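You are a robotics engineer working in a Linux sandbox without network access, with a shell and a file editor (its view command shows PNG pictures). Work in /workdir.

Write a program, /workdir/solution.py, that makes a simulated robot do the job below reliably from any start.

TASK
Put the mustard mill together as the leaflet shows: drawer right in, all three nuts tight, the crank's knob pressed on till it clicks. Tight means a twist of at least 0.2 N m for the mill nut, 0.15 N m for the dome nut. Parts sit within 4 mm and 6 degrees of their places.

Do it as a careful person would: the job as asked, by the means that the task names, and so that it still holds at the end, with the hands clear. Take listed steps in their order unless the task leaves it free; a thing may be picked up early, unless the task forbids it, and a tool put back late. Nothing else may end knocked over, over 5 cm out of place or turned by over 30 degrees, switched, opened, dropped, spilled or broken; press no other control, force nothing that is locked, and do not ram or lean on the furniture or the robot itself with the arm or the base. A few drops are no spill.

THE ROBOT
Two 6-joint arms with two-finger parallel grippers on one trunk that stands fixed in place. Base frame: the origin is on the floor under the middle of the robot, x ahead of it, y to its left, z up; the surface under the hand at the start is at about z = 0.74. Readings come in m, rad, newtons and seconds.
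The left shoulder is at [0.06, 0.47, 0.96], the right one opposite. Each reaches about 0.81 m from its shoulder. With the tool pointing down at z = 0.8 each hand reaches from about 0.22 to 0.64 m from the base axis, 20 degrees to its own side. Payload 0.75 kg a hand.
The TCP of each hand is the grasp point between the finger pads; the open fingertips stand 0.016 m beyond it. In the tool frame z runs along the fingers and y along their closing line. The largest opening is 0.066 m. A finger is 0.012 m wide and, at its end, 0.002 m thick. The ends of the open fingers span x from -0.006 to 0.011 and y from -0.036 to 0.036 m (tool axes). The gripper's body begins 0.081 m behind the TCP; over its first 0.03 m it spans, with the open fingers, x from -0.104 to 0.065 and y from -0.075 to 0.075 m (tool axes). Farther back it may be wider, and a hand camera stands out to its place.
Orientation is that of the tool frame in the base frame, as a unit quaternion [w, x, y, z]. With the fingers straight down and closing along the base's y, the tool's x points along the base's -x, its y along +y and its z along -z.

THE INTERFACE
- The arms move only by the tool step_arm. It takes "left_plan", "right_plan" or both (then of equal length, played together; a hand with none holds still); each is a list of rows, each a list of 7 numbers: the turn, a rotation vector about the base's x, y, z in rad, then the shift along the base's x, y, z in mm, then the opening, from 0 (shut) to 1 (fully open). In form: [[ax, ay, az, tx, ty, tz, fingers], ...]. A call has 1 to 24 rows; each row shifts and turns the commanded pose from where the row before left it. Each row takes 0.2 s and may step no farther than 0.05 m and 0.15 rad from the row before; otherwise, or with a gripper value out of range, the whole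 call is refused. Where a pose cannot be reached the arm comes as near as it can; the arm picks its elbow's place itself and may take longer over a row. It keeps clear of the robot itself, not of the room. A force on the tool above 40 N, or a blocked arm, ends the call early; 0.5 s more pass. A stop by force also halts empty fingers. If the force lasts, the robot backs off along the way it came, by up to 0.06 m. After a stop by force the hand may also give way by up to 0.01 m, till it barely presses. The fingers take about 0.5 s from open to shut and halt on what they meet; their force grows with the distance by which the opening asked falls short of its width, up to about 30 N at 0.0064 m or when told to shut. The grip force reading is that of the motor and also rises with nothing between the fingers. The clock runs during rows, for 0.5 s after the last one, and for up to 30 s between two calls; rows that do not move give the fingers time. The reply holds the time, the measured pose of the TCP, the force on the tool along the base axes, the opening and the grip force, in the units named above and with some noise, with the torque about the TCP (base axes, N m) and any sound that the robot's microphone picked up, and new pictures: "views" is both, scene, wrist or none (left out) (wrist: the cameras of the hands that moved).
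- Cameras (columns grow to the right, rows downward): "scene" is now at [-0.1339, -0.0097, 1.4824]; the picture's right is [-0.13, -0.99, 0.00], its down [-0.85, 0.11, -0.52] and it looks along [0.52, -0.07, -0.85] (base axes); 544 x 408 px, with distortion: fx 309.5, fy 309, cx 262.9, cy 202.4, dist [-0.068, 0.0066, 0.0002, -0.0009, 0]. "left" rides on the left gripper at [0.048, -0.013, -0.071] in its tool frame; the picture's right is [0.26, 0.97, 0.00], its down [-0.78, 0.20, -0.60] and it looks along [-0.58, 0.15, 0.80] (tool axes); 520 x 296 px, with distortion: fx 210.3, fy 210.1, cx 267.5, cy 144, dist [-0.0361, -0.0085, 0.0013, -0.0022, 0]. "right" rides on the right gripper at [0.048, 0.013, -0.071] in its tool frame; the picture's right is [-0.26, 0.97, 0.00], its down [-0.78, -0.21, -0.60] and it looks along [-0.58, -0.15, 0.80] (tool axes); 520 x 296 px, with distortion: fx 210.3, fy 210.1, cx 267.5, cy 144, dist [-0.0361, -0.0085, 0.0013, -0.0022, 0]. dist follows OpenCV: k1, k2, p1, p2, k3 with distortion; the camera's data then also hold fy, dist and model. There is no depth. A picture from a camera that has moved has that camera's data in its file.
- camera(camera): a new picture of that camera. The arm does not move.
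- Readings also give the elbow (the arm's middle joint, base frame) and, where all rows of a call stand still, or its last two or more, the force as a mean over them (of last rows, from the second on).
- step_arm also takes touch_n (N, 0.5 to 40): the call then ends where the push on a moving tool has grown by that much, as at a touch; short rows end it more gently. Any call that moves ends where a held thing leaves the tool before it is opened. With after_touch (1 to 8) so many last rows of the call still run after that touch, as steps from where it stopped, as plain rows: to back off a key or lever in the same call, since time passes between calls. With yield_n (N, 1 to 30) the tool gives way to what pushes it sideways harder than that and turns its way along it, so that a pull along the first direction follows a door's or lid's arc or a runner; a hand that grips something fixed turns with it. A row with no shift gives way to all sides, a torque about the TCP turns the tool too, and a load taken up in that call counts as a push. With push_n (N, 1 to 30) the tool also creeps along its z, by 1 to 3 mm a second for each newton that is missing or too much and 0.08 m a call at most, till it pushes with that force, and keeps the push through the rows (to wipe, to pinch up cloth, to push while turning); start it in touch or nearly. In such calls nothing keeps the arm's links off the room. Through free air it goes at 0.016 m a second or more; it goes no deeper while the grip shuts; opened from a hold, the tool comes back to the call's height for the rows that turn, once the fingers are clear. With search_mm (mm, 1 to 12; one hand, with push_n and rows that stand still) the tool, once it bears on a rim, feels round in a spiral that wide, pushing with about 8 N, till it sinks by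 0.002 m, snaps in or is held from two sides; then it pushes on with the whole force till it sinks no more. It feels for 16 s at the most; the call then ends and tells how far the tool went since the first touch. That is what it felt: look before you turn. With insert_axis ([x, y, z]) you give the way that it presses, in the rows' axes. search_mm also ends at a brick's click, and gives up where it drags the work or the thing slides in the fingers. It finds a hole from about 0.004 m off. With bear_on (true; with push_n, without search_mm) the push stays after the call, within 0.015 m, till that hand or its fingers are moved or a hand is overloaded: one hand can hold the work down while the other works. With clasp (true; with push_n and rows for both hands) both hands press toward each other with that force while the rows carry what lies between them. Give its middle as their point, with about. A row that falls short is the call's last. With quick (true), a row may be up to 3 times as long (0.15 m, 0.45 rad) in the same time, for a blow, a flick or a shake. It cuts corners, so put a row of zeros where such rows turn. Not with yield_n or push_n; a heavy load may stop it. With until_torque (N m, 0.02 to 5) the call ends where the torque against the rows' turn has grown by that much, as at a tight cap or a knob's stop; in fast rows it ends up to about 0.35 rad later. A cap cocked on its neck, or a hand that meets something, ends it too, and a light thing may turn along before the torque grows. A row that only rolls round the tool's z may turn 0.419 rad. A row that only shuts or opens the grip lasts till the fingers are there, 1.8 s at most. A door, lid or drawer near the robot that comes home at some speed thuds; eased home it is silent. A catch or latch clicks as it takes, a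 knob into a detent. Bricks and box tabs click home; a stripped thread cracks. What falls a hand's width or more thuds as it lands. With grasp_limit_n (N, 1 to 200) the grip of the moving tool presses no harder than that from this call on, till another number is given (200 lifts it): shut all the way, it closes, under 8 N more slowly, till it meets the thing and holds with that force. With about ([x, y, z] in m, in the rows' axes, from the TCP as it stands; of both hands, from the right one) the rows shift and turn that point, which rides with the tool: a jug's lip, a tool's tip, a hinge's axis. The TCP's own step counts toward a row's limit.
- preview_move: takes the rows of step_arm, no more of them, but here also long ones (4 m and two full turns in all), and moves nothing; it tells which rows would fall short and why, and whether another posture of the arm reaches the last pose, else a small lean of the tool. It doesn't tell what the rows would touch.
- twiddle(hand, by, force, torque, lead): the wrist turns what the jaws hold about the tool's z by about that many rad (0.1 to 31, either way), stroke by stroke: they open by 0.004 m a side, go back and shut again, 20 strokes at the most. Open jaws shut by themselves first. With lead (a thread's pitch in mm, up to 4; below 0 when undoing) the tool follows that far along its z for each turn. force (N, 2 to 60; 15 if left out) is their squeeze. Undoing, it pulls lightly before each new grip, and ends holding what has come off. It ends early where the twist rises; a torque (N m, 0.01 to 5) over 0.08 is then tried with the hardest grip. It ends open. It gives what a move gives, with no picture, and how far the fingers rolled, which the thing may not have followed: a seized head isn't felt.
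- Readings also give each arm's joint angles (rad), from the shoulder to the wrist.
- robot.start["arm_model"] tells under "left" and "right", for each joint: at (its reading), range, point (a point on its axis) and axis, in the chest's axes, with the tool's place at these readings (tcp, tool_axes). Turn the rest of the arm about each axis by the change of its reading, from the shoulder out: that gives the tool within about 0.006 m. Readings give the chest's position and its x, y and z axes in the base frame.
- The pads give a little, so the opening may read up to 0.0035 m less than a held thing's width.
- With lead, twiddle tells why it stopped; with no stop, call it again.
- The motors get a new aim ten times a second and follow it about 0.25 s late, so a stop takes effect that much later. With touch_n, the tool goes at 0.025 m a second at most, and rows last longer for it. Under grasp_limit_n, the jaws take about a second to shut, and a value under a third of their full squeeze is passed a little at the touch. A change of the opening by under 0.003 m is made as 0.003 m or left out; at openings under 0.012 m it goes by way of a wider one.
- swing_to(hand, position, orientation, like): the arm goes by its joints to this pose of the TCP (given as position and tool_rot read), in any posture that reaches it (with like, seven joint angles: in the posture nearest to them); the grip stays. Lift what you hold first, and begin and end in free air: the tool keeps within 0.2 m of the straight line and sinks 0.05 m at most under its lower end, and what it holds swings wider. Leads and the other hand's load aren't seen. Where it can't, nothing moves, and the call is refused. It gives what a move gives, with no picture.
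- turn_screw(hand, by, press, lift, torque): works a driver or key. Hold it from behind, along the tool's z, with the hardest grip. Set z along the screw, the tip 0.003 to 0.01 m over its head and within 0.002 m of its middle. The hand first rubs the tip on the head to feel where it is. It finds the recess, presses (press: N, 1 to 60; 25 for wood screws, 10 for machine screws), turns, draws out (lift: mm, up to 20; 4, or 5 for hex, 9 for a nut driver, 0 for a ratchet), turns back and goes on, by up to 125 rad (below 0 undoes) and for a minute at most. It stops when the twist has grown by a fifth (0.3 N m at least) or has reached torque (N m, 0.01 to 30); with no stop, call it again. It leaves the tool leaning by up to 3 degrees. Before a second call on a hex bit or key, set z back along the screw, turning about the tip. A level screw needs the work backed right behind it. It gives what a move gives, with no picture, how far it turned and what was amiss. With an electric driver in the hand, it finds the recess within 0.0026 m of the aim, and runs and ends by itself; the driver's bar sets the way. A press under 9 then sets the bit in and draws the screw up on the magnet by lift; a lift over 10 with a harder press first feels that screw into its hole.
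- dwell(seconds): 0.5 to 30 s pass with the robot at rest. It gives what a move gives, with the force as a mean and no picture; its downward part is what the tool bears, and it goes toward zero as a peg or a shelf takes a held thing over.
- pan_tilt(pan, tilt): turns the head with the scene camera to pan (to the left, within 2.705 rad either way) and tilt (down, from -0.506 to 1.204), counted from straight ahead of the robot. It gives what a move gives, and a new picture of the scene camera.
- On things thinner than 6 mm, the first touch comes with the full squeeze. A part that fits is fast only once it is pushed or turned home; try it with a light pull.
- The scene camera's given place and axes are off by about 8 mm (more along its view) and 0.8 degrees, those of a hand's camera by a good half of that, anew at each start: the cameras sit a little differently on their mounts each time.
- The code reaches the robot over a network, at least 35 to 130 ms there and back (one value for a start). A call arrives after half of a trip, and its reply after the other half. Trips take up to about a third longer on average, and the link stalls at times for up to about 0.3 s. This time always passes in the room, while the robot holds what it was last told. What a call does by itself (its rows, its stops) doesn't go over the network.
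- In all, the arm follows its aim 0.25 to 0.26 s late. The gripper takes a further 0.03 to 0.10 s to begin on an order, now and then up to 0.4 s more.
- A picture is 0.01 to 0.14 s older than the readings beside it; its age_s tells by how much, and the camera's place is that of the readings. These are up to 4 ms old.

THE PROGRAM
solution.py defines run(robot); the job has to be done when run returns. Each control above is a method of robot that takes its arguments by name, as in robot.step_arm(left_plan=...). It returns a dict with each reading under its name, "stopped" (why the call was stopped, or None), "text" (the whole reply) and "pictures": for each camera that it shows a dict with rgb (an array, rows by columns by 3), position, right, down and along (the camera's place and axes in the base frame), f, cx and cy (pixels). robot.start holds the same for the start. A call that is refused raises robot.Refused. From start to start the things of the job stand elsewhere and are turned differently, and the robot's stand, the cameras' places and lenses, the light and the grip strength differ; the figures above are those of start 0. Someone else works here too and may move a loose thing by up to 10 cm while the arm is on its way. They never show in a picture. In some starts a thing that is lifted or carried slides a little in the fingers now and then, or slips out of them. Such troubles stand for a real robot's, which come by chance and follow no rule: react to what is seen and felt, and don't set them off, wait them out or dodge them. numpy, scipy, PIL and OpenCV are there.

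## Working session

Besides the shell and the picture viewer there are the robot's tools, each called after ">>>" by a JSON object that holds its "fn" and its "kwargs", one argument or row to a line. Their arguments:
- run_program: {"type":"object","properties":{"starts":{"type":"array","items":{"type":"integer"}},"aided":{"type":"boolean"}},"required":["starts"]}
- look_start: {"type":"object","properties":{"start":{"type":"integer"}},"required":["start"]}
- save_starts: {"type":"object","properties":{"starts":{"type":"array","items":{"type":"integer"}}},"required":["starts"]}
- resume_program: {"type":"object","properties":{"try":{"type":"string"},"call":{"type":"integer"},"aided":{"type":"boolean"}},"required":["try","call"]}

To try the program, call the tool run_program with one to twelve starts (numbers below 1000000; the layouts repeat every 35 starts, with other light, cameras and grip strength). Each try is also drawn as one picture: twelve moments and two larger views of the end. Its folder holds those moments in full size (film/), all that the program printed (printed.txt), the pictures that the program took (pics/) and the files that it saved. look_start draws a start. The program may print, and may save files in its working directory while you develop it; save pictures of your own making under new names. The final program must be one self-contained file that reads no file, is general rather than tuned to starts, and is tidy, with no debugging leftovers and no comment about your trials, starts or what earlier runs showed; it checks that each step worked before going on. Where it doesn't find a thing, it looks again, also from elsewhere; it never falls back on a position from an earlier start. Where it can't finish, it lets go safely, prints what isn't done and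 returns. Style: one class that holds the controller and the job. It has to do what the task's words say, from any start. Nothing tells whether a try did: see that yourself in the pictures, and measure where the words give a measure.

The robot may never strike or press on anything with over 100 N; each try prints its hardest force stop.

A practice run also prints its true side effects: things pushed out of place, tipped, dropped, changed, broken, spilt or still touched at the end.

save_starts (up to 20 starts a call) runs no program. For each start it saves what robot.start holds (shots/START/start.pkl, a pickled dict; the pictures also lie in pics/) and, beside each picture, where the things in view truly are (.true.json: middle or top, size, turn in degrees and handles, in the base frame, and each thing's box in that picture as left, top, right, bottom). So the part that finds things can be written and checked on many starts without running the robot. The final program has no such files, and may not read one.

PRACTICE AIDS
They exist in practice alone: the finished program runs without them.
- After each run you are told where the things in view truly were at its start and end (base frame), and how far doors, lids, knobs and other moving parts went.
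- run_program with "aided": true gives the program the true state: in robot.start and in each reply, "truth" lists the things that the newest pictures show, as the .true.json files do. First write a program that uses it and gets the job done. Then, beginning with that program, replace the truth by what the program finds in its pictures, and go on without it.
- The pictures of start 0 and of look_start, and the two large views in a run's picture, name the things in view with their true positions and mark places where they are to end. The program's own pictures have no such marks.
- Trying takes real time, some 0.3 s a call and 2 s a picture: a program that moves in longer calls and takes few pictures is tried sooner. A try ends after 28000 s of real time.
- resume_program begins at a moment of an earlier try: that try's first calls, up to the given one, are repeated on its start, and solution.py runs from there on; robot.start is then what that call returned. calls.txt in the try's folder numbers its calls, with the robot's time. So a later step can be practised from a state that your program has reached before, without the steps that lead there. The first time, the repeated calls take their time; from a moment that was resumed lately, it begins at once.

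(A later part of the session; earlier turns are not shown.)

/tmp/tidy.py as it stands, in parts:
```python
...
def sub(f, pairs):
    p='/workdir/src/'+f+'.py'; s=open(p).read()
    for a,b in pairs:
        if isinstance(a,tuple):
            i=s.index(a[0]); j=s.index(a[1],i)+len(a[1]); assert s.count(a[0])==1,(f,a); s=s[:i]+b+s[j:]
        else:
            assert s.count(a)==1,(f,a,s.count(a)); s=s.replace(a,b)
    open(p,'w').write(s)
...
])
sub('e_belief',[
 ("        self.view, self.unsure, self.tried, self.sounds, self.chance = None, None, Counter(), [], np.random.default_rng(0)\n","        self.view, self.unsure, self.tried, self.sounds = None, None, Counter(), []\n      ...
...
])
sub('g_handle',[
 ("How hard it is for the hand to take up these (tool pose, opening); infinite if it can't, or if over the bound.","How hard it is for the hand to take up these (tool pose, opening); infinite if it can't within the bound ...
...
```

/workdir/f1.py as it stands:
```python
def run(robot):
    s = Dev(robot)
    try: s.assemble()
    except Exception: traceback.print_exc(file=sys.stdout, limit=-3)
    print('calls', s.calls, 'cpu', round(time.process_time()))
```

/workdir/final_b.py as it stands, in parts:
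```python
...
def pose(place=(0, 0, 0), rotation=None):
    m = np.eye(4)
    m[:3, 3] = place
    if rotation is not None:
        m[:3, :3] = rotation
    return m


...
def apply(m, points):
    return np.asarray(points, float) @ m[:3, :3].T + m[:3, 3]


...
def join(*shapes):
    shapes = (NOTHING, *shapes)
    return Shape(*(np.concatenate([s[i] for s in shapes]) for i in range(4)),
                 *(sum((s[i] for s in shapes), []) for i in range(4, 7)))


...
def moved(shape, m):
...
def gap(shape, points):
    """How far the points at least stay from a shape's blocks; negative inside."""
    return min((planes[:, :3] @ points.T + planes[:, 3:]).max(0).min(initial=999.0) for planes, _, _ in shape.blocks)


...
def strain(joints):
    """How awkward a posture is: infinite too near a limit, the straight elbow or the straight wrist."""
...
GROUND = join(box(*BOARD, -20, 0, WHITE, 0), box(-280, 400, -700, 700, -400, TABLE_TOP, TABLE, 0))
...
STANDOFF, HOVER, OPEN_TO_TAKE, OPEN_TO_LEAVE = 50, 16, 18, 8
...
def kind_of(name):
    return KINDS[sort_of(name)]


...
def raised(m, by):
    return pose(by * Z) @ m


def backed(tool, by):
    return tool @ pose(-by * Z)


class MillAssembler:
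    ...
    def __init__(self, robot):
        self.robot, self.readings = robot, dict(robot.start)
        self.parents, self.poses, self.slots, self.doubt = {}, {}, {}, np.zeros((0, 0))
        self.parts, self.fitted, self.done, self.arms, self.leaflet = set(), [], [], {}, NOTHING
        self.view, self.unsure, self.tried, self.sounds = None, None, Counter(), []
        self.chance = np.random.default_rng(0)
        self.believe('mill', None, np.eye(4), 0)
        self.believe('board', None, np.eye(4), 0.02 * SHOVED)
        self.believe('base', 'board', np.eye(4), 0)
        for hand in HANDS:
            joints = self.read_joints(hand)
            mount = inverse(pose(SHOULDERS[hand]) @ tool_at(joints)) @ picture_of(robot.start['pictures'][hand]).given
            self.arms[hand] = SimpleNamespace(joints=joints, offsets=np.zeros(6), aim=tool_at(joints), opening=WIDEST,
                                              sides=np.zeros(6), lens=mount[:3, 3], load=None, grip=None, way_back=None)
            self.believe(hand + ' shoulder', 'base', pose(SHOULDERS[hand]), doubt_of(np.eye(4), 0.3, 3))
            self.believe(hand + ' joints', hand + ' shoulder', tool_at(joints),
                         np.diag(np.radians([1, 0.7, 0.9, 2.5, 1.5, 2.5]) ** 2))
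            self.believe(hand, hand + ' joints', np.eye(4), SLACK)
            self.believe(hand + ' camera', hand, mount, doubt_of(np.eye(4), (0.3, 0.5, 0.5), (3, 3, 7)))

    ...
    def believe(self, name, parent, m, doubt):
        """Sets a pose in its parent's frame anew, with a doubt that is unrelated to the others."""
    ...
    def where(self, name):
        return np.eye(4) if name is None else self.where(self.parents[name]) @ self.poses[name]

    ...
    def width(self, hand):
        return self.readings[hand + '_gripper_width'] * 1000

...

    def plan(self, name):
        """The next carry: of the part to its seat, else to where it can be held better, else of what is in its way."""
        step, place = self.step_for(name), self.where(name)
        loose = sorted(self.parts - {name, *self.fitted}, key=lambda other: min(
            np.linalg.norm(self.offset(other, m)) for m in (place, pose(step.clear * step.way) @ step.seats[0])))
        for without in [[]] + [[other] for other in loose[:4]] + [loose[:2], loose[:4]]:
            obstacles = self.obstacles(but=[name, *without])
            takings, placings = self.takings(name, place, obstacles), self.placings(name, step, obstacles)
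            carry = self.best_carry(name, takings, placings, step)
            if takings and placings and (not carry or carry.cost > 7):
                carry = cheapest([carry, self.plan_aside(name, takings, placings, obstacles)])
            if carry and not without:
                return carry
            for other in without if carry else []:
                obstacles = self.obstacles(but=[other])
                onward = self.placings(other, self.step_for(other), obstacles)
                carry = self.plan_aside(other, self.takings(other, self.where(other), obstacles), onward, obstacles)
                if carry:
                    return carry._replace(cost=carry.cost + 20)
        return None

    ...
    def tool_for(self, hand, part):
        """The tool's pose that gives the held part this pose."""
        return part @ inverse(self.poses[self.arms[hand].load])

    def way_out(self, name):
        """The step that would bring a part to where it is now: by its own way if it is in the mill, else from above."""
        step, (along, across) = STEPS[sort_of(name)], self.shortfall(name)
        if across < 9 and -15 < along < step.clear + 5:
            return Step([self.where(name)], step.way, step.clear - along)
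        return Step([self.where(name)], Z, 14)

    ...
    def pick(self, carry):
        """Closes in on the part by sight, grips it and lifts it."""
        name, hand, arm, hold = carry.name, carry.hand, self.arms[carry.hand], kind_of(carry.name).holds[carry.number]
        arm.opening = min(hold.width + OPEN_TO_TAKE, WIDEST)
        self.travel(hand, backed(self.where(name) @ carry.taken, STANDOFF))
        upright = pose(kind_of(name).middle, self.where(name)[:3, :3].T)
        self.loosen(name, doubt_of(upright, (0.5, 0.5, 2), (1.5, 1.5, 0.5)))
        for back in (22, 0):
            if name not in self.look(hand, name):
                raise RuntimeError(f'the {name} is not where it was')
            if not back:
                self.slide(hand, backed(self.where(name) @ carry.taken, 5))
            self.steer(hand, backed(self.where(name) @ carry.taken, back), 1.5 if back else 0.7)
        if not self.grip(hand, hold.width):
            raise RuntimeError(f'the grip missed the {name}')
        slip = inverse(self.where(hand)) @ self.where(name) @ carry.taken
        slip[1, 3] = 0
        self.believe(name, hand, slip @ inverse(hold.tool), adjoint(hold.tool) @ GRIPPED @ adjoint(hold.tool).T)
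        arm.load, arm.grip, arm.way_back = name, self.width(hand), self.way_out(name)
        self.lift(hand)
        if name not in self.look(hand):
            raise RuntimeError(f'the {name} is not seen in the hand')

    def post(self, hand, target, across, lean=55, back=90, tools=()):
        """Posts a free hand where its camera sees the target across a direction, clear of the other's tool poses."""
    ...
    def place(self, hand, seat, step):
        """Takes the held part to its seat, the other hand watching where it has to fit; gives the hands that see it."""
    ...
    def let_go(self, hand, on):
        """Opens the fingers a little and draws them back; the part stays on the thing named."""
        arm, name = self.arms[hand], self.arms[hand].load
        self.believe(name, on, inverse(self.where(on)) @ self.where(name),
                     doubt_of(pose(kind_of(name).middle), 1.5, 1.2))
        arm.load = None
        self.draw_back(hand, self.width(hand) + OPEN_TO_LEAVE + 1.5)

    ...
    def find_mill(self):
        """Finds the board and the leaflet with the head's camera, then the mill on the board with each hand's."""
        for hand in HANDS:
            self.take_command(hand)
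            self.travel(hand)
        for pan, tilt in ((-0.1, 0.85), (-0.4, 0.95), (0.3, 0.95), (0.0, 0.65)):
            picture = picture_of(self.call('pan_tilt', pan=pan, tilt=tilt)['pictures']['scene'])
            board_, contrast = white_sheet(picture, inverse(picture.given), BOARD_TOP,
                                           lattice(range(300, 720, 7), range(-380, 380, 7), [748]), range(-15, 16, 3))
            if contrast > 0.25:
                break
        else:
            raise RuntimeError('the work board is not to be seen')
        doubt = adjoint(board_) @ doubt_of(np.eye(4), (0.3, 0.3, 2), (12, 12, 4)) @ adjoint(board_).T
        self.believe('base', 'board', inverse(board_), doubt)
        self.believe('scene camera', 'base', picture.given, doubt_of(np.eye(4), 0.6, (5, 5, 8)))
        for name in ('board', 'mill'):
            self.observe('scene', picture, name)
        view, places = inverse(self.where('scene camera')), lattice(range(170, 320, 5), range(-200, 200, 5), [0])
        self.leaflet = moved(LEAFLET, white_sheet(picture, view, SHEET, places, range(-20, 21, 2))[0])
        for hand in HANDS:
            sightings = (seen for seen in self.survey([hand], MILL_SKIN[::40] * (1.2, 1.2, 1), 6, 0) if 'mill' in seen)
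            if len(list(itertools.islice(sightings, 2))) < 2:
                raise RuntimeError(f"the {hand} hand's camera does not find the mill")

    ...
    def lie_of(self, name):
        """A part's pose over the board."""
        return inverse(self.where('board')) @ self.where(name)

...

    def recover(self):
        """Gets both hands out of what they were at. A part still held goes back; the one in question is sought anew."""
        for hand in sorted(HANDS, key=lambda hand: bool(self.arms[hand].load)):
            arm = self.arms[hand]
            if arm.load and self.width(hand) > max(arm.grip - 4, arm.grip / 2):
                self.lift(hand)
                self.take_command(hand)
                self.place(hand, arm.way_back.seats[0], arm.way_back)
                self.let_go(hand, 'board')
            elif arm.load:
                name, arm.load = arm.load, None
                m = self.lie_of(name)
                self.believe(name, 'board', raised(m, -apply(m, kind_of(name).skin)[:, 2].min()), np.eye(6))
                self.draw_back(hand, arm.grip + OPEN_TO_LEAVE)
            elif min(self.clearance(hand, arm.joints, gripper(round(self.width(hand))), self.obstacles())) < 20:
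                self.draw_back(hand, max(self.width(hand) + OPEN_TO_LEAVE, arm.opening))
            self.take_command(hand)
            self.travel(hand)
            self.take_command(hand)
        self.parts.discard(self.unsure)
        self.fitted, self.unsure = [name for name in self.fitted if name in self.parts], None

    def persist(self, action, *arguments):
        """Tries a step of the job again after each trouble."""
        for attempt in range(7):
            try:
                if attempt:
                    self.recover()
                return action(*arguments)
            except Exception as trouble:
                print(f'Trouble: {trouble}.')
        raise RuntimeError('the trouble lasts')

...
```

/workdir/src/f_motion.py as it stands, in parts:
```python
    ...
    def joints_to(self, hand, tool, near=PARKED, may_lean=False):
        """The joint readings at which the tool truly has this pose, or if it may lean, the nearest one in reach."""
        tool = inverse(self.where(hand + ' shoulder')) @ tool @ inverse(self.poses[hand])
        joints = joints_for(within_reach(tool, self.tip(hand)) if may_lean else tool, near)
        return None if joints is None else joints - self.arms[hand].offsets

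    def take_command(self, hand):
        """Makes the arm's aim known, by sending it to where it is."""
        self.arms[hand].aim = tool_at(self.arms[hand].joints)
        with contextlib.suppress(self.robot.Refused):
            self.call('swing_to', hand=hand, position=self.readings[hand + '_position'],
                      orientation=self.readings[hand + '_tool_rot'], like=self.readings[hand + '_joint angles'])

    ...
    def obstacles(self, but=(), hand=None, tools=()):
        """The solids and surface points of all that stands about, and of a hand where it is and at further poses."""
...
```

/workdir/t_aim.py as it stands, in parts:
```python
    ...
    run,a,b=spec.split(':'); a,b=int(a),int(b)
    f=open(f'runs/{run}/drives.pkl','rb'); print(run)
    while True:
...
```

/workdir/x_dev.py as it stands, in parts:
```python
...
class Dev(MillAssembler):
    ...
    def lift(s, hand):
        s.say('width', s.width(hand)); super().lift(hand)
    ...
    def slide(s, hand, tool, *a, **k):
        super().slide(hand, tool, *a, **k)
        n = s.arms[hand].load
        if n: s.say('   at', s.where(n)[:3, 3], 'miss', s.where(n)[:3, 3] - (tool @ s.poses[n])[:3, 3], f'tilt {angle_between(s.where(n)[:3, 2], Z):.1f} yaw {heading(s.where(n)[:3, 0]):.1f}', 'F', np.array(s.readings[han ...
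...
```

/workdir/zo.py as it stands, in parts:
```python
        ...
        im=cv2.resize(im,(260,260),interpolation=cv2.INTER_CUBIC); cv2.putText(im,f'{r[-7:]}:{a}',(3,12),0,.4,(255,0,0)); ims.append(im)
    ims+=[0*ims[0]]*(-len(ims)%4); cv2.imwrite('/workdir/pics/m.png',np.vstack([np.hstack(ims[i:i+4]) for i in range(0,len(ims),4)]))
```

View /workdir/runs/052_start137/film.png

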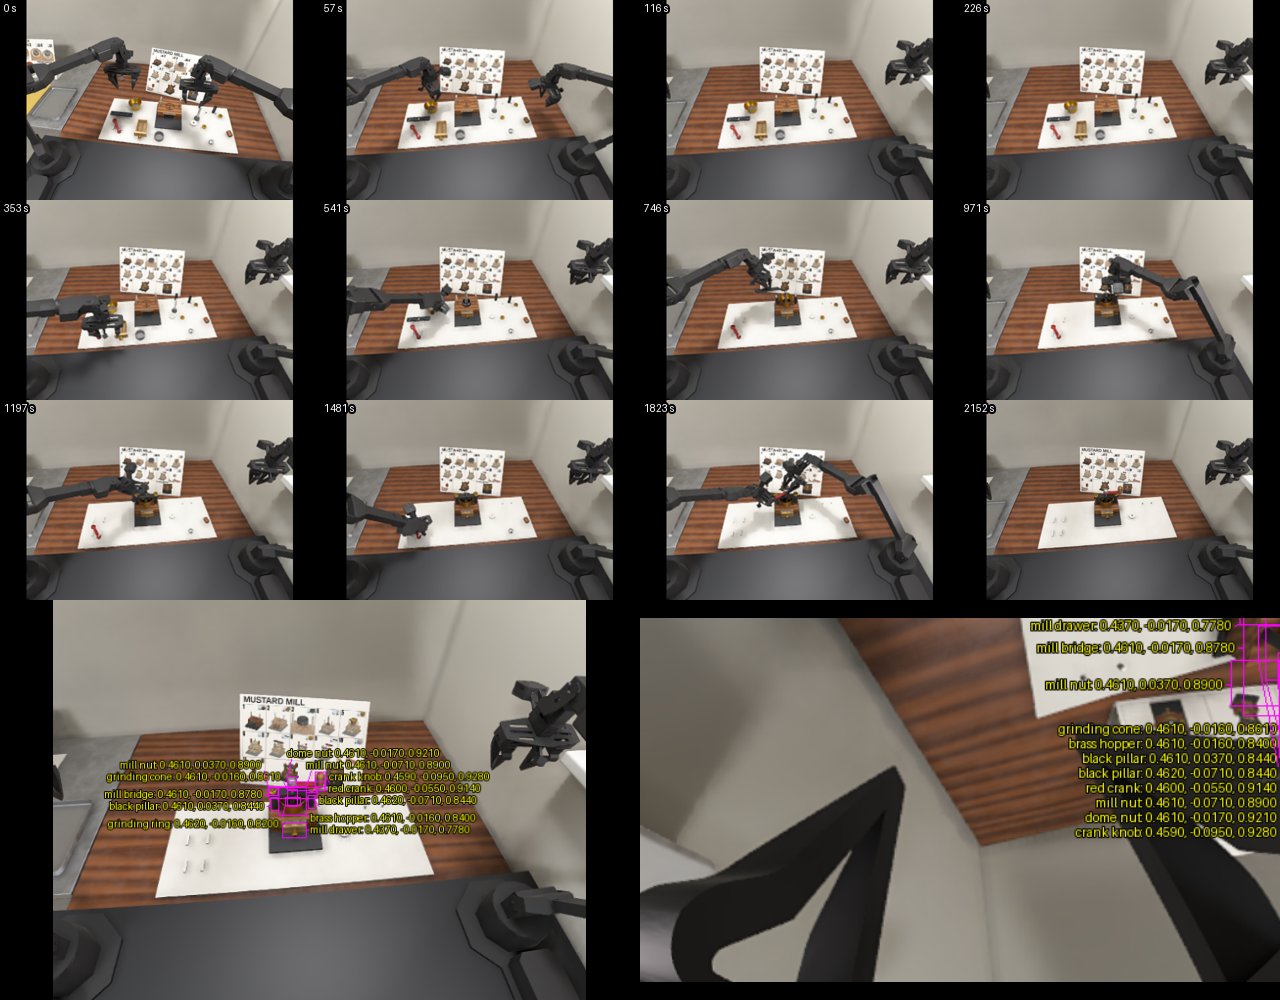

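```bash
cd /workdir && cat > montage.py <<'E'
import json,cv2,numpy as np,sys,os
# montage.py RUN first_call last_call : the program's pictures between two calls
def pics_of(run,a,b):
    d=f'runs/{run}/'
    calls=[l.split() for l in open(d+'calls.txt')]
    files=sorted((f for f in os.listdir(d+'pics') if f.endswith('.png') and not f.startswith('000')),key=lambda f:int(f.split('_')[0]))
    shots=[c for c in calls if c[-1] in('camera','pan_tilt')]
    assert len(shots)==len(files),(len(shots),len(files))
    return [(d+'pics/'+f,c) for f,c in zip(files,shots) if a<=int(c[0])<=b]
ims=[]
for spec in sys.argv[1:]:
    run,a,b=spec.split(':')
    for f,c in pics_of(run,int(a),int(b)):
        im=cv2.resize(cv2.imread(f),(390,222)); cv2.putText(im,f'{run[-3:]} {c[0]} {c[1]}s {f.split("_")[-1][:-4]}',(4,14),0,0.5,(0,255,255),1); ims.append(im)
while len(ims)%4: ims.append(0*ims[0])
cv2.imwrite('pics/m.png',np.vstack([np.hstack(ims[i:i+4]) for i in range(0,len(ims),4)]))
E
python3 montage.py 052_start137:92:126 052_start135:278:300; sed -n '100,130p' runs/052_start137/calls.txt | tr '\n' ';'; echo;  sed -n '280,302p' runs/052_start135/calls.txt | tr '\n' ';'
```

```text
100 266.6 s step_arm;101 267.4 s step_arm;102 268.9 s step_arm;103 272.9 s step_arm;104 274.5 s step_arm;105 274.6 s camera;106 275.9 s step_arm;107 275.9 s camera;108 277.3 s step_arm;109 278.3 s step_arm;110 279.9 s step_arm;111 283.9 s step_arm;112 285.2 s step_arm;113 286.0 s swing_to;114 290.5 s step_arm;115 294.7 s step_arm;116 295.5 s swing_to;117 296.9 s step_arm;118 297.7 s swing_to;119 301.1 s step_arm;120 301.2 s camera;121 302.5 s step_arm;122 303.2 s step_arm;123 304.4 s step_arm;124 305.2 s step_arm;125 306.4 s step_arm;126 308.8 s step_arm;127 309.6 s swing_to;128 314.6 s step_arm;129 315.4 s swing_to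;130 321.3 s step_arm;
280 549.0 s camera;281 549.3 s camera;282 554.9 s step_arm;283 558.9 s step_arm;284 563.2 s step_arm;285 563.3 s camera;286 565.0 s step_arm;287 565.1 s camera;288 566.4 s step_arm;289 567.2 s step_arm;290 568.2 s step_arm;291 569.0 s step_arm;292 569.8 s step_arm;293 571.3 s step_arm;294 572.2 s swing_to;295 573.0 s swing_to;296 574.1 s step_arm;297 576.5 s step_arm;298 577.3 s swing_to;299 580.6 s step_arm;300 583.6 s step_arm;301 584.4 s swing_to;302 590.3 s step_arm;
```

View /workdir/pics/m.png

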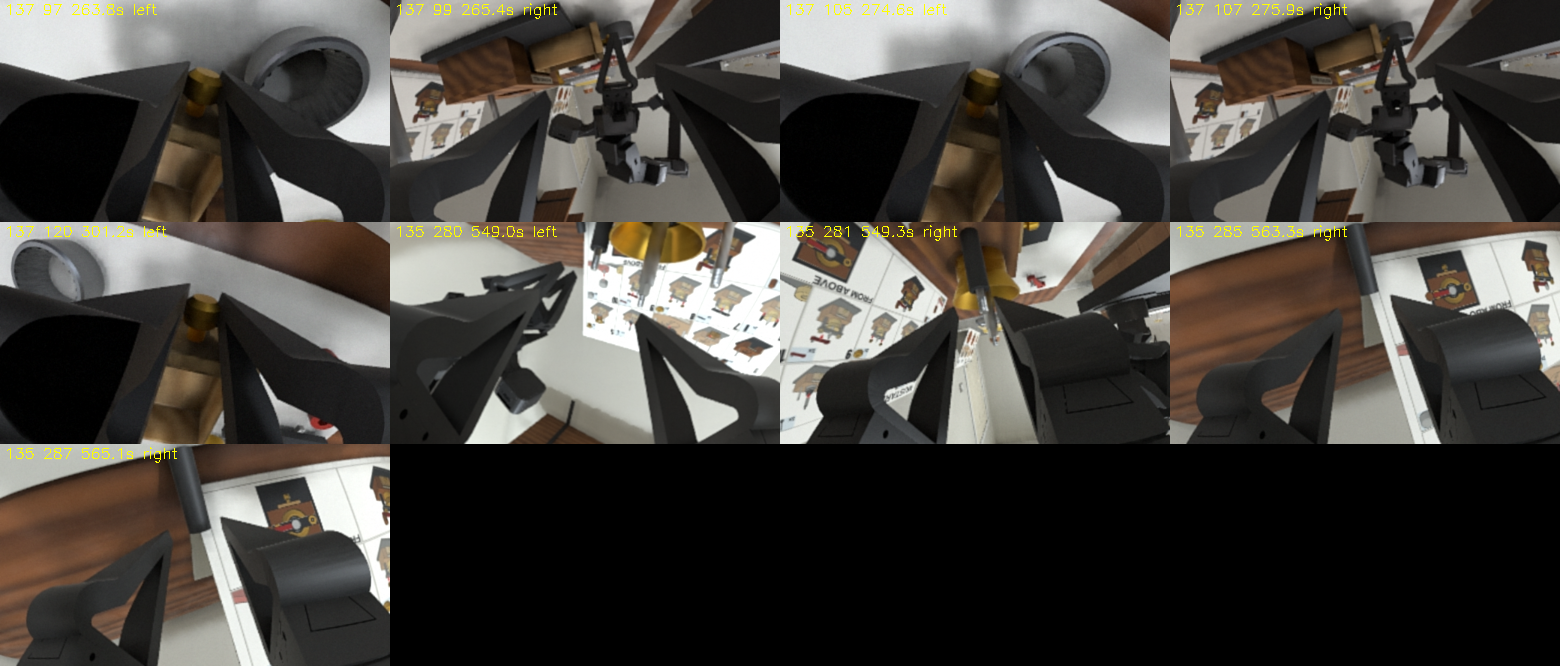

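```bash
cd /workdir && cp -r src old/src_v15 && sed -n 1,25p /tmp/tidy.py; grep -n "def gap" -A14 src/a_geom.py; grep -n "def skin" -A14 src/a_geom.py; cat src/i_find.py; cat mk.sh; cat t_dry.py | head -120
```

```text
import re
def sub(f, pairs):
    p='/workdir/src/'+f+'.py'; s=open(p).read()
    for a,b in pairs:
        if isinstance(a,tuple):
            i=s.index(a[0]); j=s.index(a[1],i)+len(a[1]); assert s.count(a[0])==1,(f,a); s=s[:i]+b+s[j:]
        else:
            assert s.count(a)==1,(f,a,s.count(a)); s=s.replace(a,b)
    open(p,'w').write(s)
sub('a_geom',[("from scipy.optimize import least_squares\n",""),
 (("def wrap(","period / 2\n\n\n"),""),
 ("Lengths are in mm, angles in degrees unless a name says otherwise, poses are 4x4 matrices.","Lengths are in mm, angles in degrees (those of joints and of small motions in rad), poses are 4x4 matrices.")])
sub('b_fit',[(("    lattice = np.stack(np.meshgrid(*[np.arange(-n","motions = lattice / spreads @ (root @ axes).T\n"),
"""    trials = step * lattice(*(np.arange(-n, n + 1) for n in 3 * spreads // step))
    trials = trials[((trials / spreads) ** 2).sum(1) < 11]
    motions = trials / spreads @ (root @ axes).T
"""),
 ("tone, gap = cv2","tone, span = cv2"),("pixels + gap * normals) - sample(tone, pixels - gap * normals","pixels + span * normals) - sample(tone, pixels - span * normals"),
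 ("((lattice / spreads) ** 2).sum(1)\n","((trials / spreads) ** 2).sum(1)\n"),("norm(lattice - lattice[chosen","norm(trials - trials[chosen")])
sub('c0_hand',[(("    grid = np.stack(np.meshgrid","reshape(-1, 3)\n"),"    grid = lattice(*(np.arange(a, b, 7.0) for a, b in zip(body.points.min(0), body.points.max(0))))\n")])
sub('d_arm',[(("MASSES = ","# joint, place, kg\n"),"# Each mass has its joint, its place and its kg.\nMASSES = ((1, (42, 0, 210), 0.8), (2, (0, 0, 150), 0.8), (4, (0, 0, 100), 0.3), (5, (-15, 0, 100), 0.6))\n"),
 (("    return np.exp(-margins / 0.2)","joints[5] ** 2\n"),"    nearness = np.exp(-margins / 0.2) @ (1, 5, 1, 1, 1) - 200 * min(margins.min(), 0)\n    return nearness + 0.1 * joints[3] ** 2 + 0.03 * joints[5] ** 2\n")])
sub('d_parts',[
 (("    parts = [box(-117.6","circle(28.8, RECESS, weight=0.5)]\n"),
"""    parts = [box(-117.6, 61.8, -77.3, 77.3, 2.6, SOLE, IRON, spacing=4), box(-117.6, 61.8, -77.3, 77.3, 0, 3, IRON, 0),
248:def gap(shape, points):
249-    """How far the points at least stay from a shape's blocks; negative inside."""
250-    return min((planes[:, :3] @ points.T + planes[:, 3:]).max(0).min(initial=999.0) for planes, _, _ in shape.blocks)
251-
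252-
253-def cast(shape, eye, rays):
254-    """Depth, in ray lengths, and colour of what each ray from the eye meets first."""
255-    depth, colours = np.full(len(rays), np.inf), np.full(len(rays), -1)
256-    with np.errstate(divide='ignore', invalid='ignore'):
257-        for planes, colour, bores in shape.blocks:
258-            slope = rays @ planes[:, :3].T
259-            t = -(planes[:, :3] @ eye + planes[:, 3]) / slope
260-            near = np.where(slope < 0, t, -np.inf).max(1)
261-            far = np.where(slope >= 0, t, np.inf).min(1)
262-            for centre, axis, radius in bores:
237:def skin(shape):
238-    """Points on a shape's edges and all over its turned surfaces."""
239-    points = [shape.points]
240-    for frame, cuts, _ in shape.lathes:
241-        for r0, z0, r1, z1 in cuts:
242-            n = int(np.hypot(r1 - r0, z1 - z0) / 4) + 1
243-            points += [apply(frame, circle(r0 + (r1 - r0) * i / n, z0 + (z1 - z0) * i / n).points[::2])
244-                       for i in range(n)]
245-    return np.concatenate(points)
246-
247-
248-def gap(shape, points):
249-    """How far the points at least stay from a shape's blocks; negative inside."""
250-    return min((planes[:, :3] @ points.T + planes[:, 3:]).max(0).min(initial=999.0) for planes, _, _ in shape.blocks)
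251-

    # ------------------------------------------------------------ finding the mill and the parts

    def find_mill(self):
        """Finds the board and the leaflet with the head's camera, then the mill on the board with each hand's."""
        for hand in HANDS:
            self.take_command(hand)
            self.travel(hand)
        for pan, tilt in ((-0.1, 0.85), (-0.4, 0.95), (0.3, 0.95), (0.0, 0.65)):
            picture = picture_of(self.call('pan_tilt', pan=pan, tilt=tilt)['pictures']['scene'])
            board_, contrast = white_sheet(picture, inverse(picture.given), BOARD_TOP,
                                           lattice(range(300, 720, 7), range(-380, 380, 7), [748]), range(-15, 16, 3))
            if contrast > 0.25:
                break
        else:
            raise RuntimeError('the work board is not to be seen')
        doubt = adjoint(board_) @ doubt_of(np.eye(4), (0.3, 0.3, 2), (12, 12, 4)) @ adjoint(board_).T
        self.believe('base', 'board', inverse(board_), doubt)
        self.believe('scene camera', 'base', picture.given, doubt_of(np.eye(4), 0.6, (5, 5, 8)))
        for name in ('board', 'mill'):
            self.observe('scene', picture, name)
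        view, places = inverse(self.where('scene camera')), lattice(range(170, 320, 5), range(-200, 200, 5), [0])
        self.leaflet = moved(LEAFLET, white_sheet(picture, view, SHEET, places, range(-20, 21, 2))[0])
        for hand in HANDS:
            sightings = (seen for seen in self.survey([hand], MILL_SKIN[::40] * (1.2, 1.2, 1), 6, 0) if 'mill' in seen)
            if len(list(itertools.islice(sightings, 2))) < 2:
                raise RuntimeError(f"the {hand} hand's camera does not find the mill")

    def survey(self, hands, spots, most, enough):
        """Takes pictures from above, each of most of the spots not well seen so far; yields what each showed."""
        solids, options = self.obstacles()[0], []
        places = lattice(range(-280, 121, 80), range(-400, 401, 80), [190])
        places += self.chance.uniform(-20, 20, 3) * (1, 1, 0)
        for hand, place, azimuth, lean in itertools.product(hands, places, range(0, 360, 30), (0, 25)):
            tool = pose(place, aimed(azimuth, lean))
            camera, cost = tool @ self.poses[hand + ' camera'], strain(self.joints_to(hand, tool))
            if cost < 2.5:
                rays = spots - camera[:3, 3]
                ahead = rays @ camera[:3, :3]
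                shown = (np.abs(ahead[:, :2]) < ahead[:, 2:] * (1.15, 0.62)).all(1)
                shown &= cast(moved(fingers(WIDEST, grow=3), tool), camera[:3, 3], rays)[0] > 1
                nearness = np.minimum(300 / np.linalg.norm(rays, axis=1), 1)
                options.append((hand, tool, shown * nearness ** 3 * (1 - cost / 10)))
        wanted = np.where(ground_under(spots)[:, 2] < 0, 0.5, 1)
        while options and most:
            hand, tool, worth = options.pop(np.argmax([worth @ wanted for _, _, worth in options]))
            if worth @ wanted < enough:
                return
            if self.burden(hand, [(backed(tool, -25), WIDEST)], self.obstacles()) == np.inf:
                continue
            with_other_hand = self.obstacles(hand=OTHER[hand])
            if min(self.clearance(hand, self.joints_to(hand, tool), gripper(WIDEST), with_other_hand)) < 60:
                self.travel(OTHER[hand])
            self.arms[hand].opening = WIDEST
            self.travel(hand, tool)
            seen = self.look(hand)
            eye = self.where(hand + ' camera')[:3, 3]
            rays = spots - eye
            wanted = wanted * (1 - 0.7 * worth * ((1 - cast(solids, eye, rays)[0]) * np.linalg.norm(rays, axis=1) < 25))
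            options = [option for option in options if apart(option[1], tool)[0] > 90]
            most -= 1
            yield seen

    def lie_of(self, name):
        """A part's pose over the board."""
        return inverse(self.where('board')) @ self.where(name)

    def best_find(self, name, guesses, studies, sway=None):
        furniture, sort = moved(self.furniture([name]), inverse(self.where('board'))), sort_of(name)
        sways = [sway or (10 if sort == 'crank' or 0.1 < abs(m[2, 2]) < 0.9 else 0.5) for m in guesses]
        finds = [refined(sort, m, tilt, studies, furniture) for m, tilt in zip(guesses, sways)]
        sole = moved(UNDER_SOLE, inverse(self.where('board')))
        finds = [find if gap(sole, apply(find.pose, kind_of(name).skin)) > 0 else find._replace(score=0)
                 for find in finds]
        self.note_finds(name, finds)
        return max(finds, key=lambda find: find.score, default=Find(0, None, None))

    def search(self, names, region, lasts):
        """Surveys a region and takes each part to be where it fits best, the plain cases first; gives the scores."""
        spots = lattice(np.arange(*region[:2], 35) + 10, np.arange(*region[2:], 35) + 10, [10])
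        views = [self.view for _ in self.survey(HANDS, spots, 16, 4)]
        studies, scores = [study_of(view, moved(self.furniture(), inverse(self.where('board')))) for view in views], {}
        for least, name in itertools.product((0.9, 0.5), names):
            if name not in scores and studies:
                guesses = [lasts[name]] if name in lasts else []
                guesses += itertools.islice(proposals(sort_of(name), studies, region), 7)
                find = self.best_find(name, guesses, studies)
                if find.score > least:
                    scores[name] = find.score
                    self.parts.add(name)
                    self.believe(name, 'board', find.pose, find.doubt + doubt_of(pose(kind_of(name).middle), 1, 1))
                    for study in studies:
                        take_in(study, moved(bare(kind_of(name).shape), find.pose))
        return scores

    def inspect(self, name):
        """Looks closely at a part from two sides and settles how it lies; tells whether it is there."""
        middle, m, views = kind_of(name).middle, self.lie_of(name), []
        target, across = apply(self.where(name), middle), m[:3, 1]
        for _ in range(2):
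            for hand in sorted(HANDS, key=lambda hand: np.linalg.norm(self.where(hand + ' shoulder')[:3, 3] - target)):
                self.travel(OTHER[hand])
                if self.post(hand, target, across, 25, 50):
                    self.look(hand)
                    views.append(self.view)
                    across = (target - self.where(hand + ' camera')[:3, 3]) * (1, 1, 0)
                    break
        if not views:
            return True
        studies = [study_of(view, moved(self.furniture([name]), inverse(self.where('board')))) for view in views]
        flat = m @ turned_about(middle, turn_between(Z, m[2, :3])) if m[2, 2] > 0.8 else m
        guesses = [m, flat] + [flat @ turned_about(middle, turn(axis, 15)) for axis in (X, -X, Y, -Y)]
        finds = [self.best_find(name, guesses, studies, 6)]
        if name == 'knob' and m[2, 2] < 0.8:
            finds.append(self.best_find(name, [finds[0].pose @ turned_about(middle, turn(Y, 180))], studies, 6))
            self.note('HOLE', [(f.score, hole_shown(f.pose, views)) for f in finds])
            finds.sort(key=lambda find: -find.score - 3 * hole_shown(find.pose, views))
        find = self.best_find(name, [finds[0].pose], studies, 3)
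        if find.score > 0.7:
            self.believe(name, 'board', find.pose, find.doubt + doubt_of(pose(middle), 1, 1))
        return find.score > 0.7

    def find_parts(self):
        """Searches for missing parts: round where they were last, then all over the table and from other places."""
        lasts = {name: self.lie_of(name) for name in PARTS if name in self.poses}
        for attempt in range(5):
            missing, region = [name for name in PARTS if name not in self.parts], SEARCHED
            if not missing:
                return
            if attempt < 2 and all(name in self.poses for name in missing):
                places = np.array([apply(lasts.get(name, self.lie_of(name)), kind_of(name).middle)[:2]
                                   for name in missing])
                region = np.stack([places.min(0) - 125, places.max(0) + 125], 1).ravel()
            for name, score in self.search(missing, region, lasts).items():
                plain = score > 1 and name not in ('crank', 'bridge') and abs(self.poses[name][2, 2]) > 0.99
                if not plain and not self.inspect(name):
                    self.parts.remove(name)
        if len(self.parts) < len(PARTS):
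            raise RuntimeError(f"the {' and the '.join(sorted(set(PARTS) - self.parts))} cannot be found")

cat src/[a-k]*_*.py x_dev.py $1 > solution.py; python3 lint.py solution.py
import sys; ks=list(map(int,sys.argv[1:])); sys.argv[0]='y'; exec(open('/workdir/t_plan.py').read())
Dev0=Dev
class Refused(Exception): pass
R.Refused=Refused
class Dev(Dev0):
    ev=None; worst=0; rows=0
    def say(s,*a):
        if a[0] in ('TROUBLE',) and len([e for e in s.ev if 'TROUBLE' in e])<2: s.ev.append(' '.join(map(str,(*a,s.unsure))))
        if a[0]=='friction': s.ev.append(f'arc {a[1][0]}{a[2]}:{a[3]-a[4]}')
        if a[0]=='PLAN' and a[1]=='crank': s.ev.append(f'CRANK {a[2][0]} {a[3]} {a[5]}'.replace('cost ','').replace(' lean ','/').replace(' az',''))
        if a[0]=='LEAD': s.ev.append(f'lead {a[1][0][0]}{a[1][1]},{a[1][2]}:{a[2]:.0f}/{a[3]}')
        if a[0]=='PRESS': s.ev.append(f'press {a[2][0]}{a[3]}:{a[1]:.1f}')
        if a[0]=='post' and not a[1]: s.ev.append('nopost '+str(s.unsure))
    def checkpoint(s,t): pass
    def find_mill(s): pass
    def find_parts(s):
        for n in PARTS: s.parts.add(n)
    def take_command(s,h): pass
    def drive(s,hand,path,free=True,force=(0,0,0)):
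        s.arms[hand].joints=np.array(path[-1]); s.poses[hand+' joints']=tool_at(path[-1]); s.rows+=len(path)
        for q in path:
            if ((q<LIMITS[:,0])|(q>LIMITS[:,1])).any(): s.ev.append(f'LIMIT {s.unsure} {q}'); break
        if force[2]<-10: s.sounds.append('snap')
        s.readings['stopped']=None
    def set_opening(s,hand,o):
        s.arms[hand].opening=o; s.readings[hand+'_gripper_width']=min(o,66)/1000
    def grip(s,hand,w): s.set_opening(hand,w); return True
    def crank_looks_red(s): return True
    def look(s,hand,*names): return {s.arms[hand].load,'mill',*names}
    def twist_after(s,hand,name,tools):
        s.follow(hand,tools); 
        if s.width(hand)>30: return 0
        s.poses[name][2,3]=THREADS[sort_of(name)][0]; return 1
for k in ks:
    t0=time.time(); s=setup(k); s.ev=[]
    import io
    b=io.StringIO()
    with contextlib.redirect_stdout(b): s.assemble()
    print(k,s.axis[:2].astype(int),s.rows,'|'.join(s.ev),f'{time.time()-t0:.0f}s',b.getvalue().replace('The mustard mill is put together.','OK').strip().split('\n')[-1][:100],flush=True)
```

```bash
cd /workdir && cat > /tmp/p1.py <<'E'
exec(open('/tmp/tidy.py').read().split("sub('a_geom'")[0])
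sub('g_handle',[
("    def plan(self, name):\n",
'''    def in_lane(self, name, step, other):
        """Whether another part stands where this one has to pass on its way to the seat."""
        swept = [apply(pose(out * step.way) @ step.seats[0], kind_of(name).skin)
                 for out in np.linspace(0, step.clear + HOVER, 9)]
        return cKDTree(np.concatenate(swept)).query(apply(self.where(other), kind_of(other).skin))[0].min() < 10

    def plan(self, name):
'''),
("""        for without in [[]] + [[other] for other in loose[:4]] + [loose[:2], loose[:4]]:
""",
"""        blocking = [other for other in loose if self.in_lane(name, step, other)]
        near = [other for other in loose if other not in blocking][:4]
        for without in (blocking + more for more in [[], *([other] for other in near), near[:2], near]):
"""),
("""        arm.load, arm.grip, arm.way_back = name, self.width(hand), self.way_out(name)
""",
"""        arm.load, arm.grip = name, self.width(hand)
        arm.way_back, arm.took_at, arm.returns = self.way_out(name), self.where(hand), 0
"""),
])
sub('e_belief',[
("""                                              sides=np.zeros(6), lens=mount[:3, 3], load=None, grip=None, way_back=None)
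""","""                                              sides=np.zeros(6), lens=mount[:3, 3], load=None)
"""),
("def backed(tool, by):\n",
'''def lowest(name, m):
    """The height of a part's lowest point at this pose."""
    return apply(m, kind_of(name).skin)[:, 2].min()


def backed(tool, by):
''')])
sub('j_job',[
("    def recover(self):\n",
'''    def put_back(self, hand):
        """Returns a held part as it lay, else as it now lies in the hand; at last it is let down where it is."""
        arm, name = self.arms[hand], self.arms[hand].load
        arm.returns += 1
        if arm.returns > 3:
            solids = join(self.obstacles(but=[name])[0], moved(GROUND, self.where('board')))
            part = apply(self.where(name), kind_of(name).skin)
            drop = next((drop for drop in range(0, 300, 2) if gap(solids, part - drop * Z) < 1), 0)
            self.take_command(hand)
            with contextlib.suppress(RuntimeError):
                self.slide(hand, raised(self.where(hand), -drop), free=False)
        else:
            seat, as_held = arm.way_back.seats[0], arm.took_at @ self.poses[name]
            if arm.returns > 1 or strain(self.joints_to(hand, self.tool_for(hand, seat))) == np.inf:
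                seat = raised(as_held, lowest(name, seat) - lowest(name, as_held))
            self.lift(hand)
            self.take_command(hand)
            self.place(hand, seat, arm.way_back)
        self.let_go(hand, 'board')

    def recover(self):
'''),
("""                self.lift(hand)
                self.take_command(hand)
                self.place(hand, arm.way_back.seats[0], arm.way_back)
                self.let_go(hand, 'board')
            elif arm.load:""","""                self.put_back(hand)
            elif arm.load:"""),
("""                m = self.lie_of(name)
                self.believe(name, 'board', raised(m, -apply(m, kind_of(name).skin)[:, 2].min()), np.eye(6))
""","""                self.believe(name, 'board', raised(self.lie_of(name), -lowest(name, self.lie_of(name))), np.eye(6))
"""),
("for attempt in range(7):","for attempt in range(10):"),
])
E
python3 /tmp/p1.py && sh mk.sh f1.py && cat t_plan.py && cat x_dev.py | head -120
```

```text
import sys,pickle,time,glob,json
exec(open('/workdir/solution.py').read().replace("open('log.txt', 'w')","open('/dev/null','w')"))
class R: pass
def setup(k):
    r=R(); r.start=pickle.load(open(f'shots/{k}/start.pkl','rb'))
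    T=json.load(open(glob.glob(f'shots/{k}/pics/*scene.true.json')[0])); T=T if isinstance(T,list) else T['things']
    r.start['truth']=T; s=Dev(r); s.believe('base','board',pose(-s.axis),np.eye(6))
    for o in T:
        c=np.array(o['centre'])*1000-s.axis
        if 'leaflet' in o['name']: s.leaflet=moved(LEAFLET,pose(c*(1,1,0),turn(Z,o['yaw']+90)))
        if o['name'] not in TRUTH_NAMES: continue
        name=TRUTH_NAMES[o['name']]
        if name in ('pillar','mill nut'): name+=' 2' if name+' 1' in s.parts else ' 1'
        Rm=turn(Z,o['yaw']+(90 if name in ('drawer','bridge') else 0)); opts=[Rm]; K=kind_of(name)
        if o['tilt']>30: opts=[Rm@turn(X,o['tilt'])]
        elif o['tilt']: opts=[Rm@turn(a,g*o['tilt']) for a in (Y,X) for g in (-1,1)]
        gs=[pose(c,q)@pose(-K.middle) for q in opts]
        s.parts.add(name); s.believe(name,'board',max(gs,key=lambda g:min(apply(g,K.skin)[:,2].min(),gap(FIXTURES,apply(g,K.skin)))),np.eye(6))
    for h in HANDS: s.arms[h].joints=PARKED.copy(); s.poses[h+' joints']=tool_at(PARKED)
    return s
if sys.argv[0].endswith('t_plan.py'):
  for k in map(int,sys.argv[1:]):
    s=setup(k); out=[]; t0=time.time()
    for sort in STEPS:
        for i in range(7):
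            names=[n for n in PARTS if sort_of(n)==sort and n not in s.fitted and n in s.parts]
            if not names: break
            c=cheapest(s.plan(n) for n in names)
            if not c: out.append(sort+':NONE'); name=names[0]; m=s.step_for(name).seats[0]; fin=True
            else:
                name,m,fin=c.name,c.seat,c.step.on!='board'
                out.append(f'{name[:2]}:{c.hand[0]}{c.cost:.0f}'+('' if fin else f'>({m[0,3]:.0f},{m[1,3]:.0f})'))
            if fin and sort=='mill nut': m=raised(m,NUT_Z-m[2,3])
            s.believe(name,None,m,np.eye(6))
            if fin: s.fitted.append(name)
        if sort=='dome nut': s.believe('crank',None,pose(CRANK_Z*Z,turn(Z,270)),np.eye(6))
    print(k,s.axis[:2].astype(int),' '.join(out),f'{time.time()-t0:.0f}s',flush=True)


import pickle, time, os, traceback, sys
np.set_printoptions(precision=1, suppress=True, linewidth=200)
TRUTH_NAMES = {'mill drawer': 'drawer', 'grinding ring': 'ring', 'grinding cone': 'cone', 'brass hopper': 'hopper', 'black pillar': 'pillar',
               'mill bridge': 'bridge', 'mill nut': 'mill nut', 'red crank': 'crank', 'dome nut': 'dome nut', 'crank knob': 'knob'}
LOG = open('log.txt', 'w')
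DRV = open(LOG.name.replace('log.txt', 'drives.pkl'), 'wb')
class Dev(MillAssembler):
    calls = 0; shots = 0; loud = 1; _all = []; _line = []; _dots = []; axis = None
    def __init__(s, robot):
        super().__init__(robot)
        body = [o for o in robot.start.get('truth', []) if o['name'] == 'mill body']
        if body: s.axis = np.array([body[0]['centre'][0] * 1000 + 28, body[0]['centre'][1] * 1000, 748])
    def say(s, *a):
        print(f'[{s.calls} {s.readings["clock"]:.0f}s]', *a, file=LOG, flush=True)
    def note(s, *a, truth=()):
        if a[0] == 'TROUBLE': a = (*a, [f'{f.name}:{f.lineno}' for f in traceback.extract_tb(a[1].__traceback__)[1:] if f.name not in ('call',)][:7])
        s.say(*a, *[str(s.true(n)).split('|')[0] for n in truth])
    def note_finds(s, name, finds):
        out = []
        for f in sorted(finds, key=lambda f: -f.score):
            if all((mismatch(kind_of(name), f.pose, g.pose) > (4, 6)).any() for g in out): out.append(f)
        s.say('FINDS', name, ' | '.join(f'{f.score:.2f} {apply(f.pose, kind_of(name).middle).round().astype(int)} t{angle_between(f.pose[:3, 2], Z):.0f} y{heading(f.pose[:3, 0 if f.pose[2, 2] > .9 else 2]):.0f}' for f in out[:3]), '||', str(s.true(name, out[0].pose)).split('|')[0].split(':')[-1] if out else '')
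    def call(s, control, **k):
        s.calls += 1
        r = super().call(control, **k)
        extra = {key: v for key, v in r.items() if not key.startswith(('left_', 'right_', 'chest', 'head', 'left joints', 'right joints')) and key not in ('clock', 'text', 'pictures', 'truth', 'taken', 'stops so far') and v}
        if extra: s.say('REPLY', extra)
        return r
    def snap(s, camera):
        s.shots += 1
        return super().snap(camera)
    def measure(s, camera, picture, name, but=()):
        out = super().measure(camera, picture, name, but); s._all.append(out[0])
        return out
    def observe(s, camera, picture, name, but=()):
        before = inverse(s.where(camera + ' camera')) @ s.where(name)
        around = s.scenery(camera, [name, *s.members(name, but)])
        shape = s.shape_of(name, but); s._all = []
        ok = super().observe(camera, picture, name, but); f = s._all[0]
        if len(s._all) > 1 and s._all[1].match > max(f.match + 0.1, 0.45 if name != 'mill' else 0.6): f = s._all[1]; s.say('JUMP', name, round(s._all[0].match, 2))
        mid = pose(kind_of(name).middle if name in s.parts else TOP * Z * (name == 'mill'))
        d = apart(before @ mid, f.view @ mid)
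        if f.count: s._line.append(f'{name}{"" if ok else "!"} {f.match:.2f}/{f.count:.0f} {d[0]:.1f}mm {d[1]:.1f}d')
        sm = visible_edges(picture, moved(shape, f.view), around)
        if len(sm.points):
            pl, w = edge_candidates(picture, sm, 2)
            s._dots.append((sm.pixels, (np.minimum(2 * w, 1) * np.exp(-.5 * (pl / .8) ** 2)).max(1)))
        s._pic = picture
        return ok
    def look(s, hand, *names):
        s._line = []; s._dots = []
        seen = super().look(hand, *names)
        s.say('look', hand[0], '; '.join(s._line))
        ok, png = cv2.imencode('.png', s._pic.rgb.astype(np.uint8))
        pickle.dump(dict(png=png, dots=s._dots, label='; '.join(s._line), lens=s._pic.lens, camera=s.view.camera, hands=tuple(s.view.hands), board=s.where('board'), leaflet=tuple(s.leaflet),
                         parts={n: s.where(n) for n in s.parts}, truth=s.readings.get('truth'), axis=s.axis), open(f'fit_{s.calls:04d}.pkl', 'wb'))
        return seen
    def checkpoint(s, tag):
        d = {k: v for k, v in s.__dict__.items() if k not in ('robot', '_pic', 'view', '_all', '_dots', '_line')}
        d['leaflet'] = tuple(s.leaflet); d['readings'] = {k: v for k, v in s.readings.items() if k != 'pictures'}
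        d['arms'] = {h: {**a.__dict__, 'way_back': a.way_back and tuple(a.way_back)} for h, a in s.arms.items()}
        pickle.dump(d, open(f'ck_{tag}.pkl', 'wb')); s.say('CHECKPOINT', tag, 'call', s.calls, 'shots', s.shots, 'cpu', round(time.process_time()))
    @classmethod
    def restore(cls, robot, path):
        s = cls.__new__(cls); s.__dict__.update(pickle.load(open(path, 'rb'))); s.leaflet = Shape(*s.leaflet); s.robot = robot
        s.arms = {h: SimpleNamespace(**{**a, 'way_back': a['way_back'] and Step(*a['way_back'])}) for h, a in s.arms.items()}
        s.readings.update(robot.start); s.resumed = True
        return s
    resumed = False
    def find_mill(s):
        if not s.resumed: super().find_mill(); s.say('MILL', inverse(s.where('base'))[:3, 3], s.axis); s.checkpoint('mill')
    def find_parts(s):
        n = s.calls; super().find_parts()
        if s.calls > n: s.checkpoint(f'found{s.calls}')
    def true(s, name, m=None):
        if s.axis is None: return None
        want = [k for k, v in TRUTH_NAMES.items() if v == name.rstrip(' 12')][0]
        m = s.lie_of(name) if m is None else m; c = apply(m, kind_of(name).middle)
        os_ = [(np.array(o['centre']) * 1000 - s.axis, o) for o in s.readings.get('truth', []) + (s.robot.start.get('truth', []) if not s.fitted and not s.tried else []) if o['name'] == want]
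        if not os_: return None
        p, o = min(os_, key=lambda a: np.linalg.norm(a[0] - c))
        return f'{name}: true {p} yaw {o["yaw"]} tilt {o["tilt"]} | believed {c} tilt {angle_between(m[:3, 2], Z):.1f} yaw {heading(m[:3, 0]):.0f}'
    def inspect(s, name):
        s.say('INSPECT', name); return super().inspect(name)
    def move(s, c):
        T = c.seat @ kind_of(c.name).holds[c.number].tool; P = s.where(c.name) @ c.taken
        s.say('PLAN', c.name, c.hand, c.step.on, c.seat[:3, 3], f'cost {c.cost:.1f} pick az {heading(P[:3, 2]):.0f} lean {angle_between(P[:3, 2], -Z):.0f} place az {heading(T[:3, 2]):.0f} lean {angle_between(T[:3, 2], -Z):.0f}')
        super().move(c); s.say('MOVED', s.true(c.name), np.array(s.shortfall(c.name))); s.checkpoint(f'moved{s.calls}')
    def lift(s, hand):
        s.say('width', s.width(hand)); super().lift(hand)
    def secure(s, name):
        super().secure(name); s.checkpoint(name.replace(' ', ''))
    def point_crank(s):
        super().point_crank(); s.say('POINTED', s.true('crank')); s.checkpoint(f'pointed{s.calls}')
    def post(s, hand, target, *a, **k):
        ok = super().post(hand, target, *a, **k); T = s.where(hand)
        s.say('post', ok, hand, f'az {heading(T[:3, 2]):.0f} lean {angle_between(T[:3, 2], -Z):.0f} back {np.linalg.norm(T[:3, 3] - target):.0f}'); return ok
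    def pass_gate(s, name, seat, step, gate, *a):
        n = s.calls; super().pass_gate(name, seat, step, gate, *a); s.say('PASSED', name, round(gate), 'calls', s.calls - n)
    def slide(s, hand, tool, *a, **k):
        super().slide(hand, tool, *a, **k)
        n = s.arms[hand].load
        if n: s.say('   at', s.where(n)[:3, 3], 'miss', s.where(n)[:3, 3] - (tool @ s.poses[n])[:3, 3], f'tilt {angle_between(s.where(n)[:3, 2], Z):.1f} yaw {heading(s.where(n)[:3, 0]):.1f}', 'F', np.array(s.readings[hand + '_force']))
    def drive(s, hand, path, free=True, force=(0, 0, 0)):
        arm = s.arms[hand]; q0, a0 = arm.joints.copy(), arm.aim.copy()
        super().drive(hand, path, free, force)
        pickle.dump(dict(call=s.calls, hand=hand, q0=q0, aim0=a0, wanted=np.array(path[-1]), rows=len(path), aim=arm.aim, q=arm.joints.copy(), sides=arm.sides.copy(), free=free,
                         load=arm.load, F=s.readings[hand + '_force'], T=s.readings[hand + '_ft_torque'], width=s.width(hand)), DRV); DRV.flush()
    def set_opening(s, hand, opening):
        n = s.calls; super().set_opening(hand, opening)
        if s.calls > n + 1 or not opening and not 21.5 < s.width(hand) < 26.2: s.say('opening', opening, 'calls', s.calls - n, 'width', round(s.width(hand), 1), 'force', s.readings[hand + '_gripper_force'])
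```

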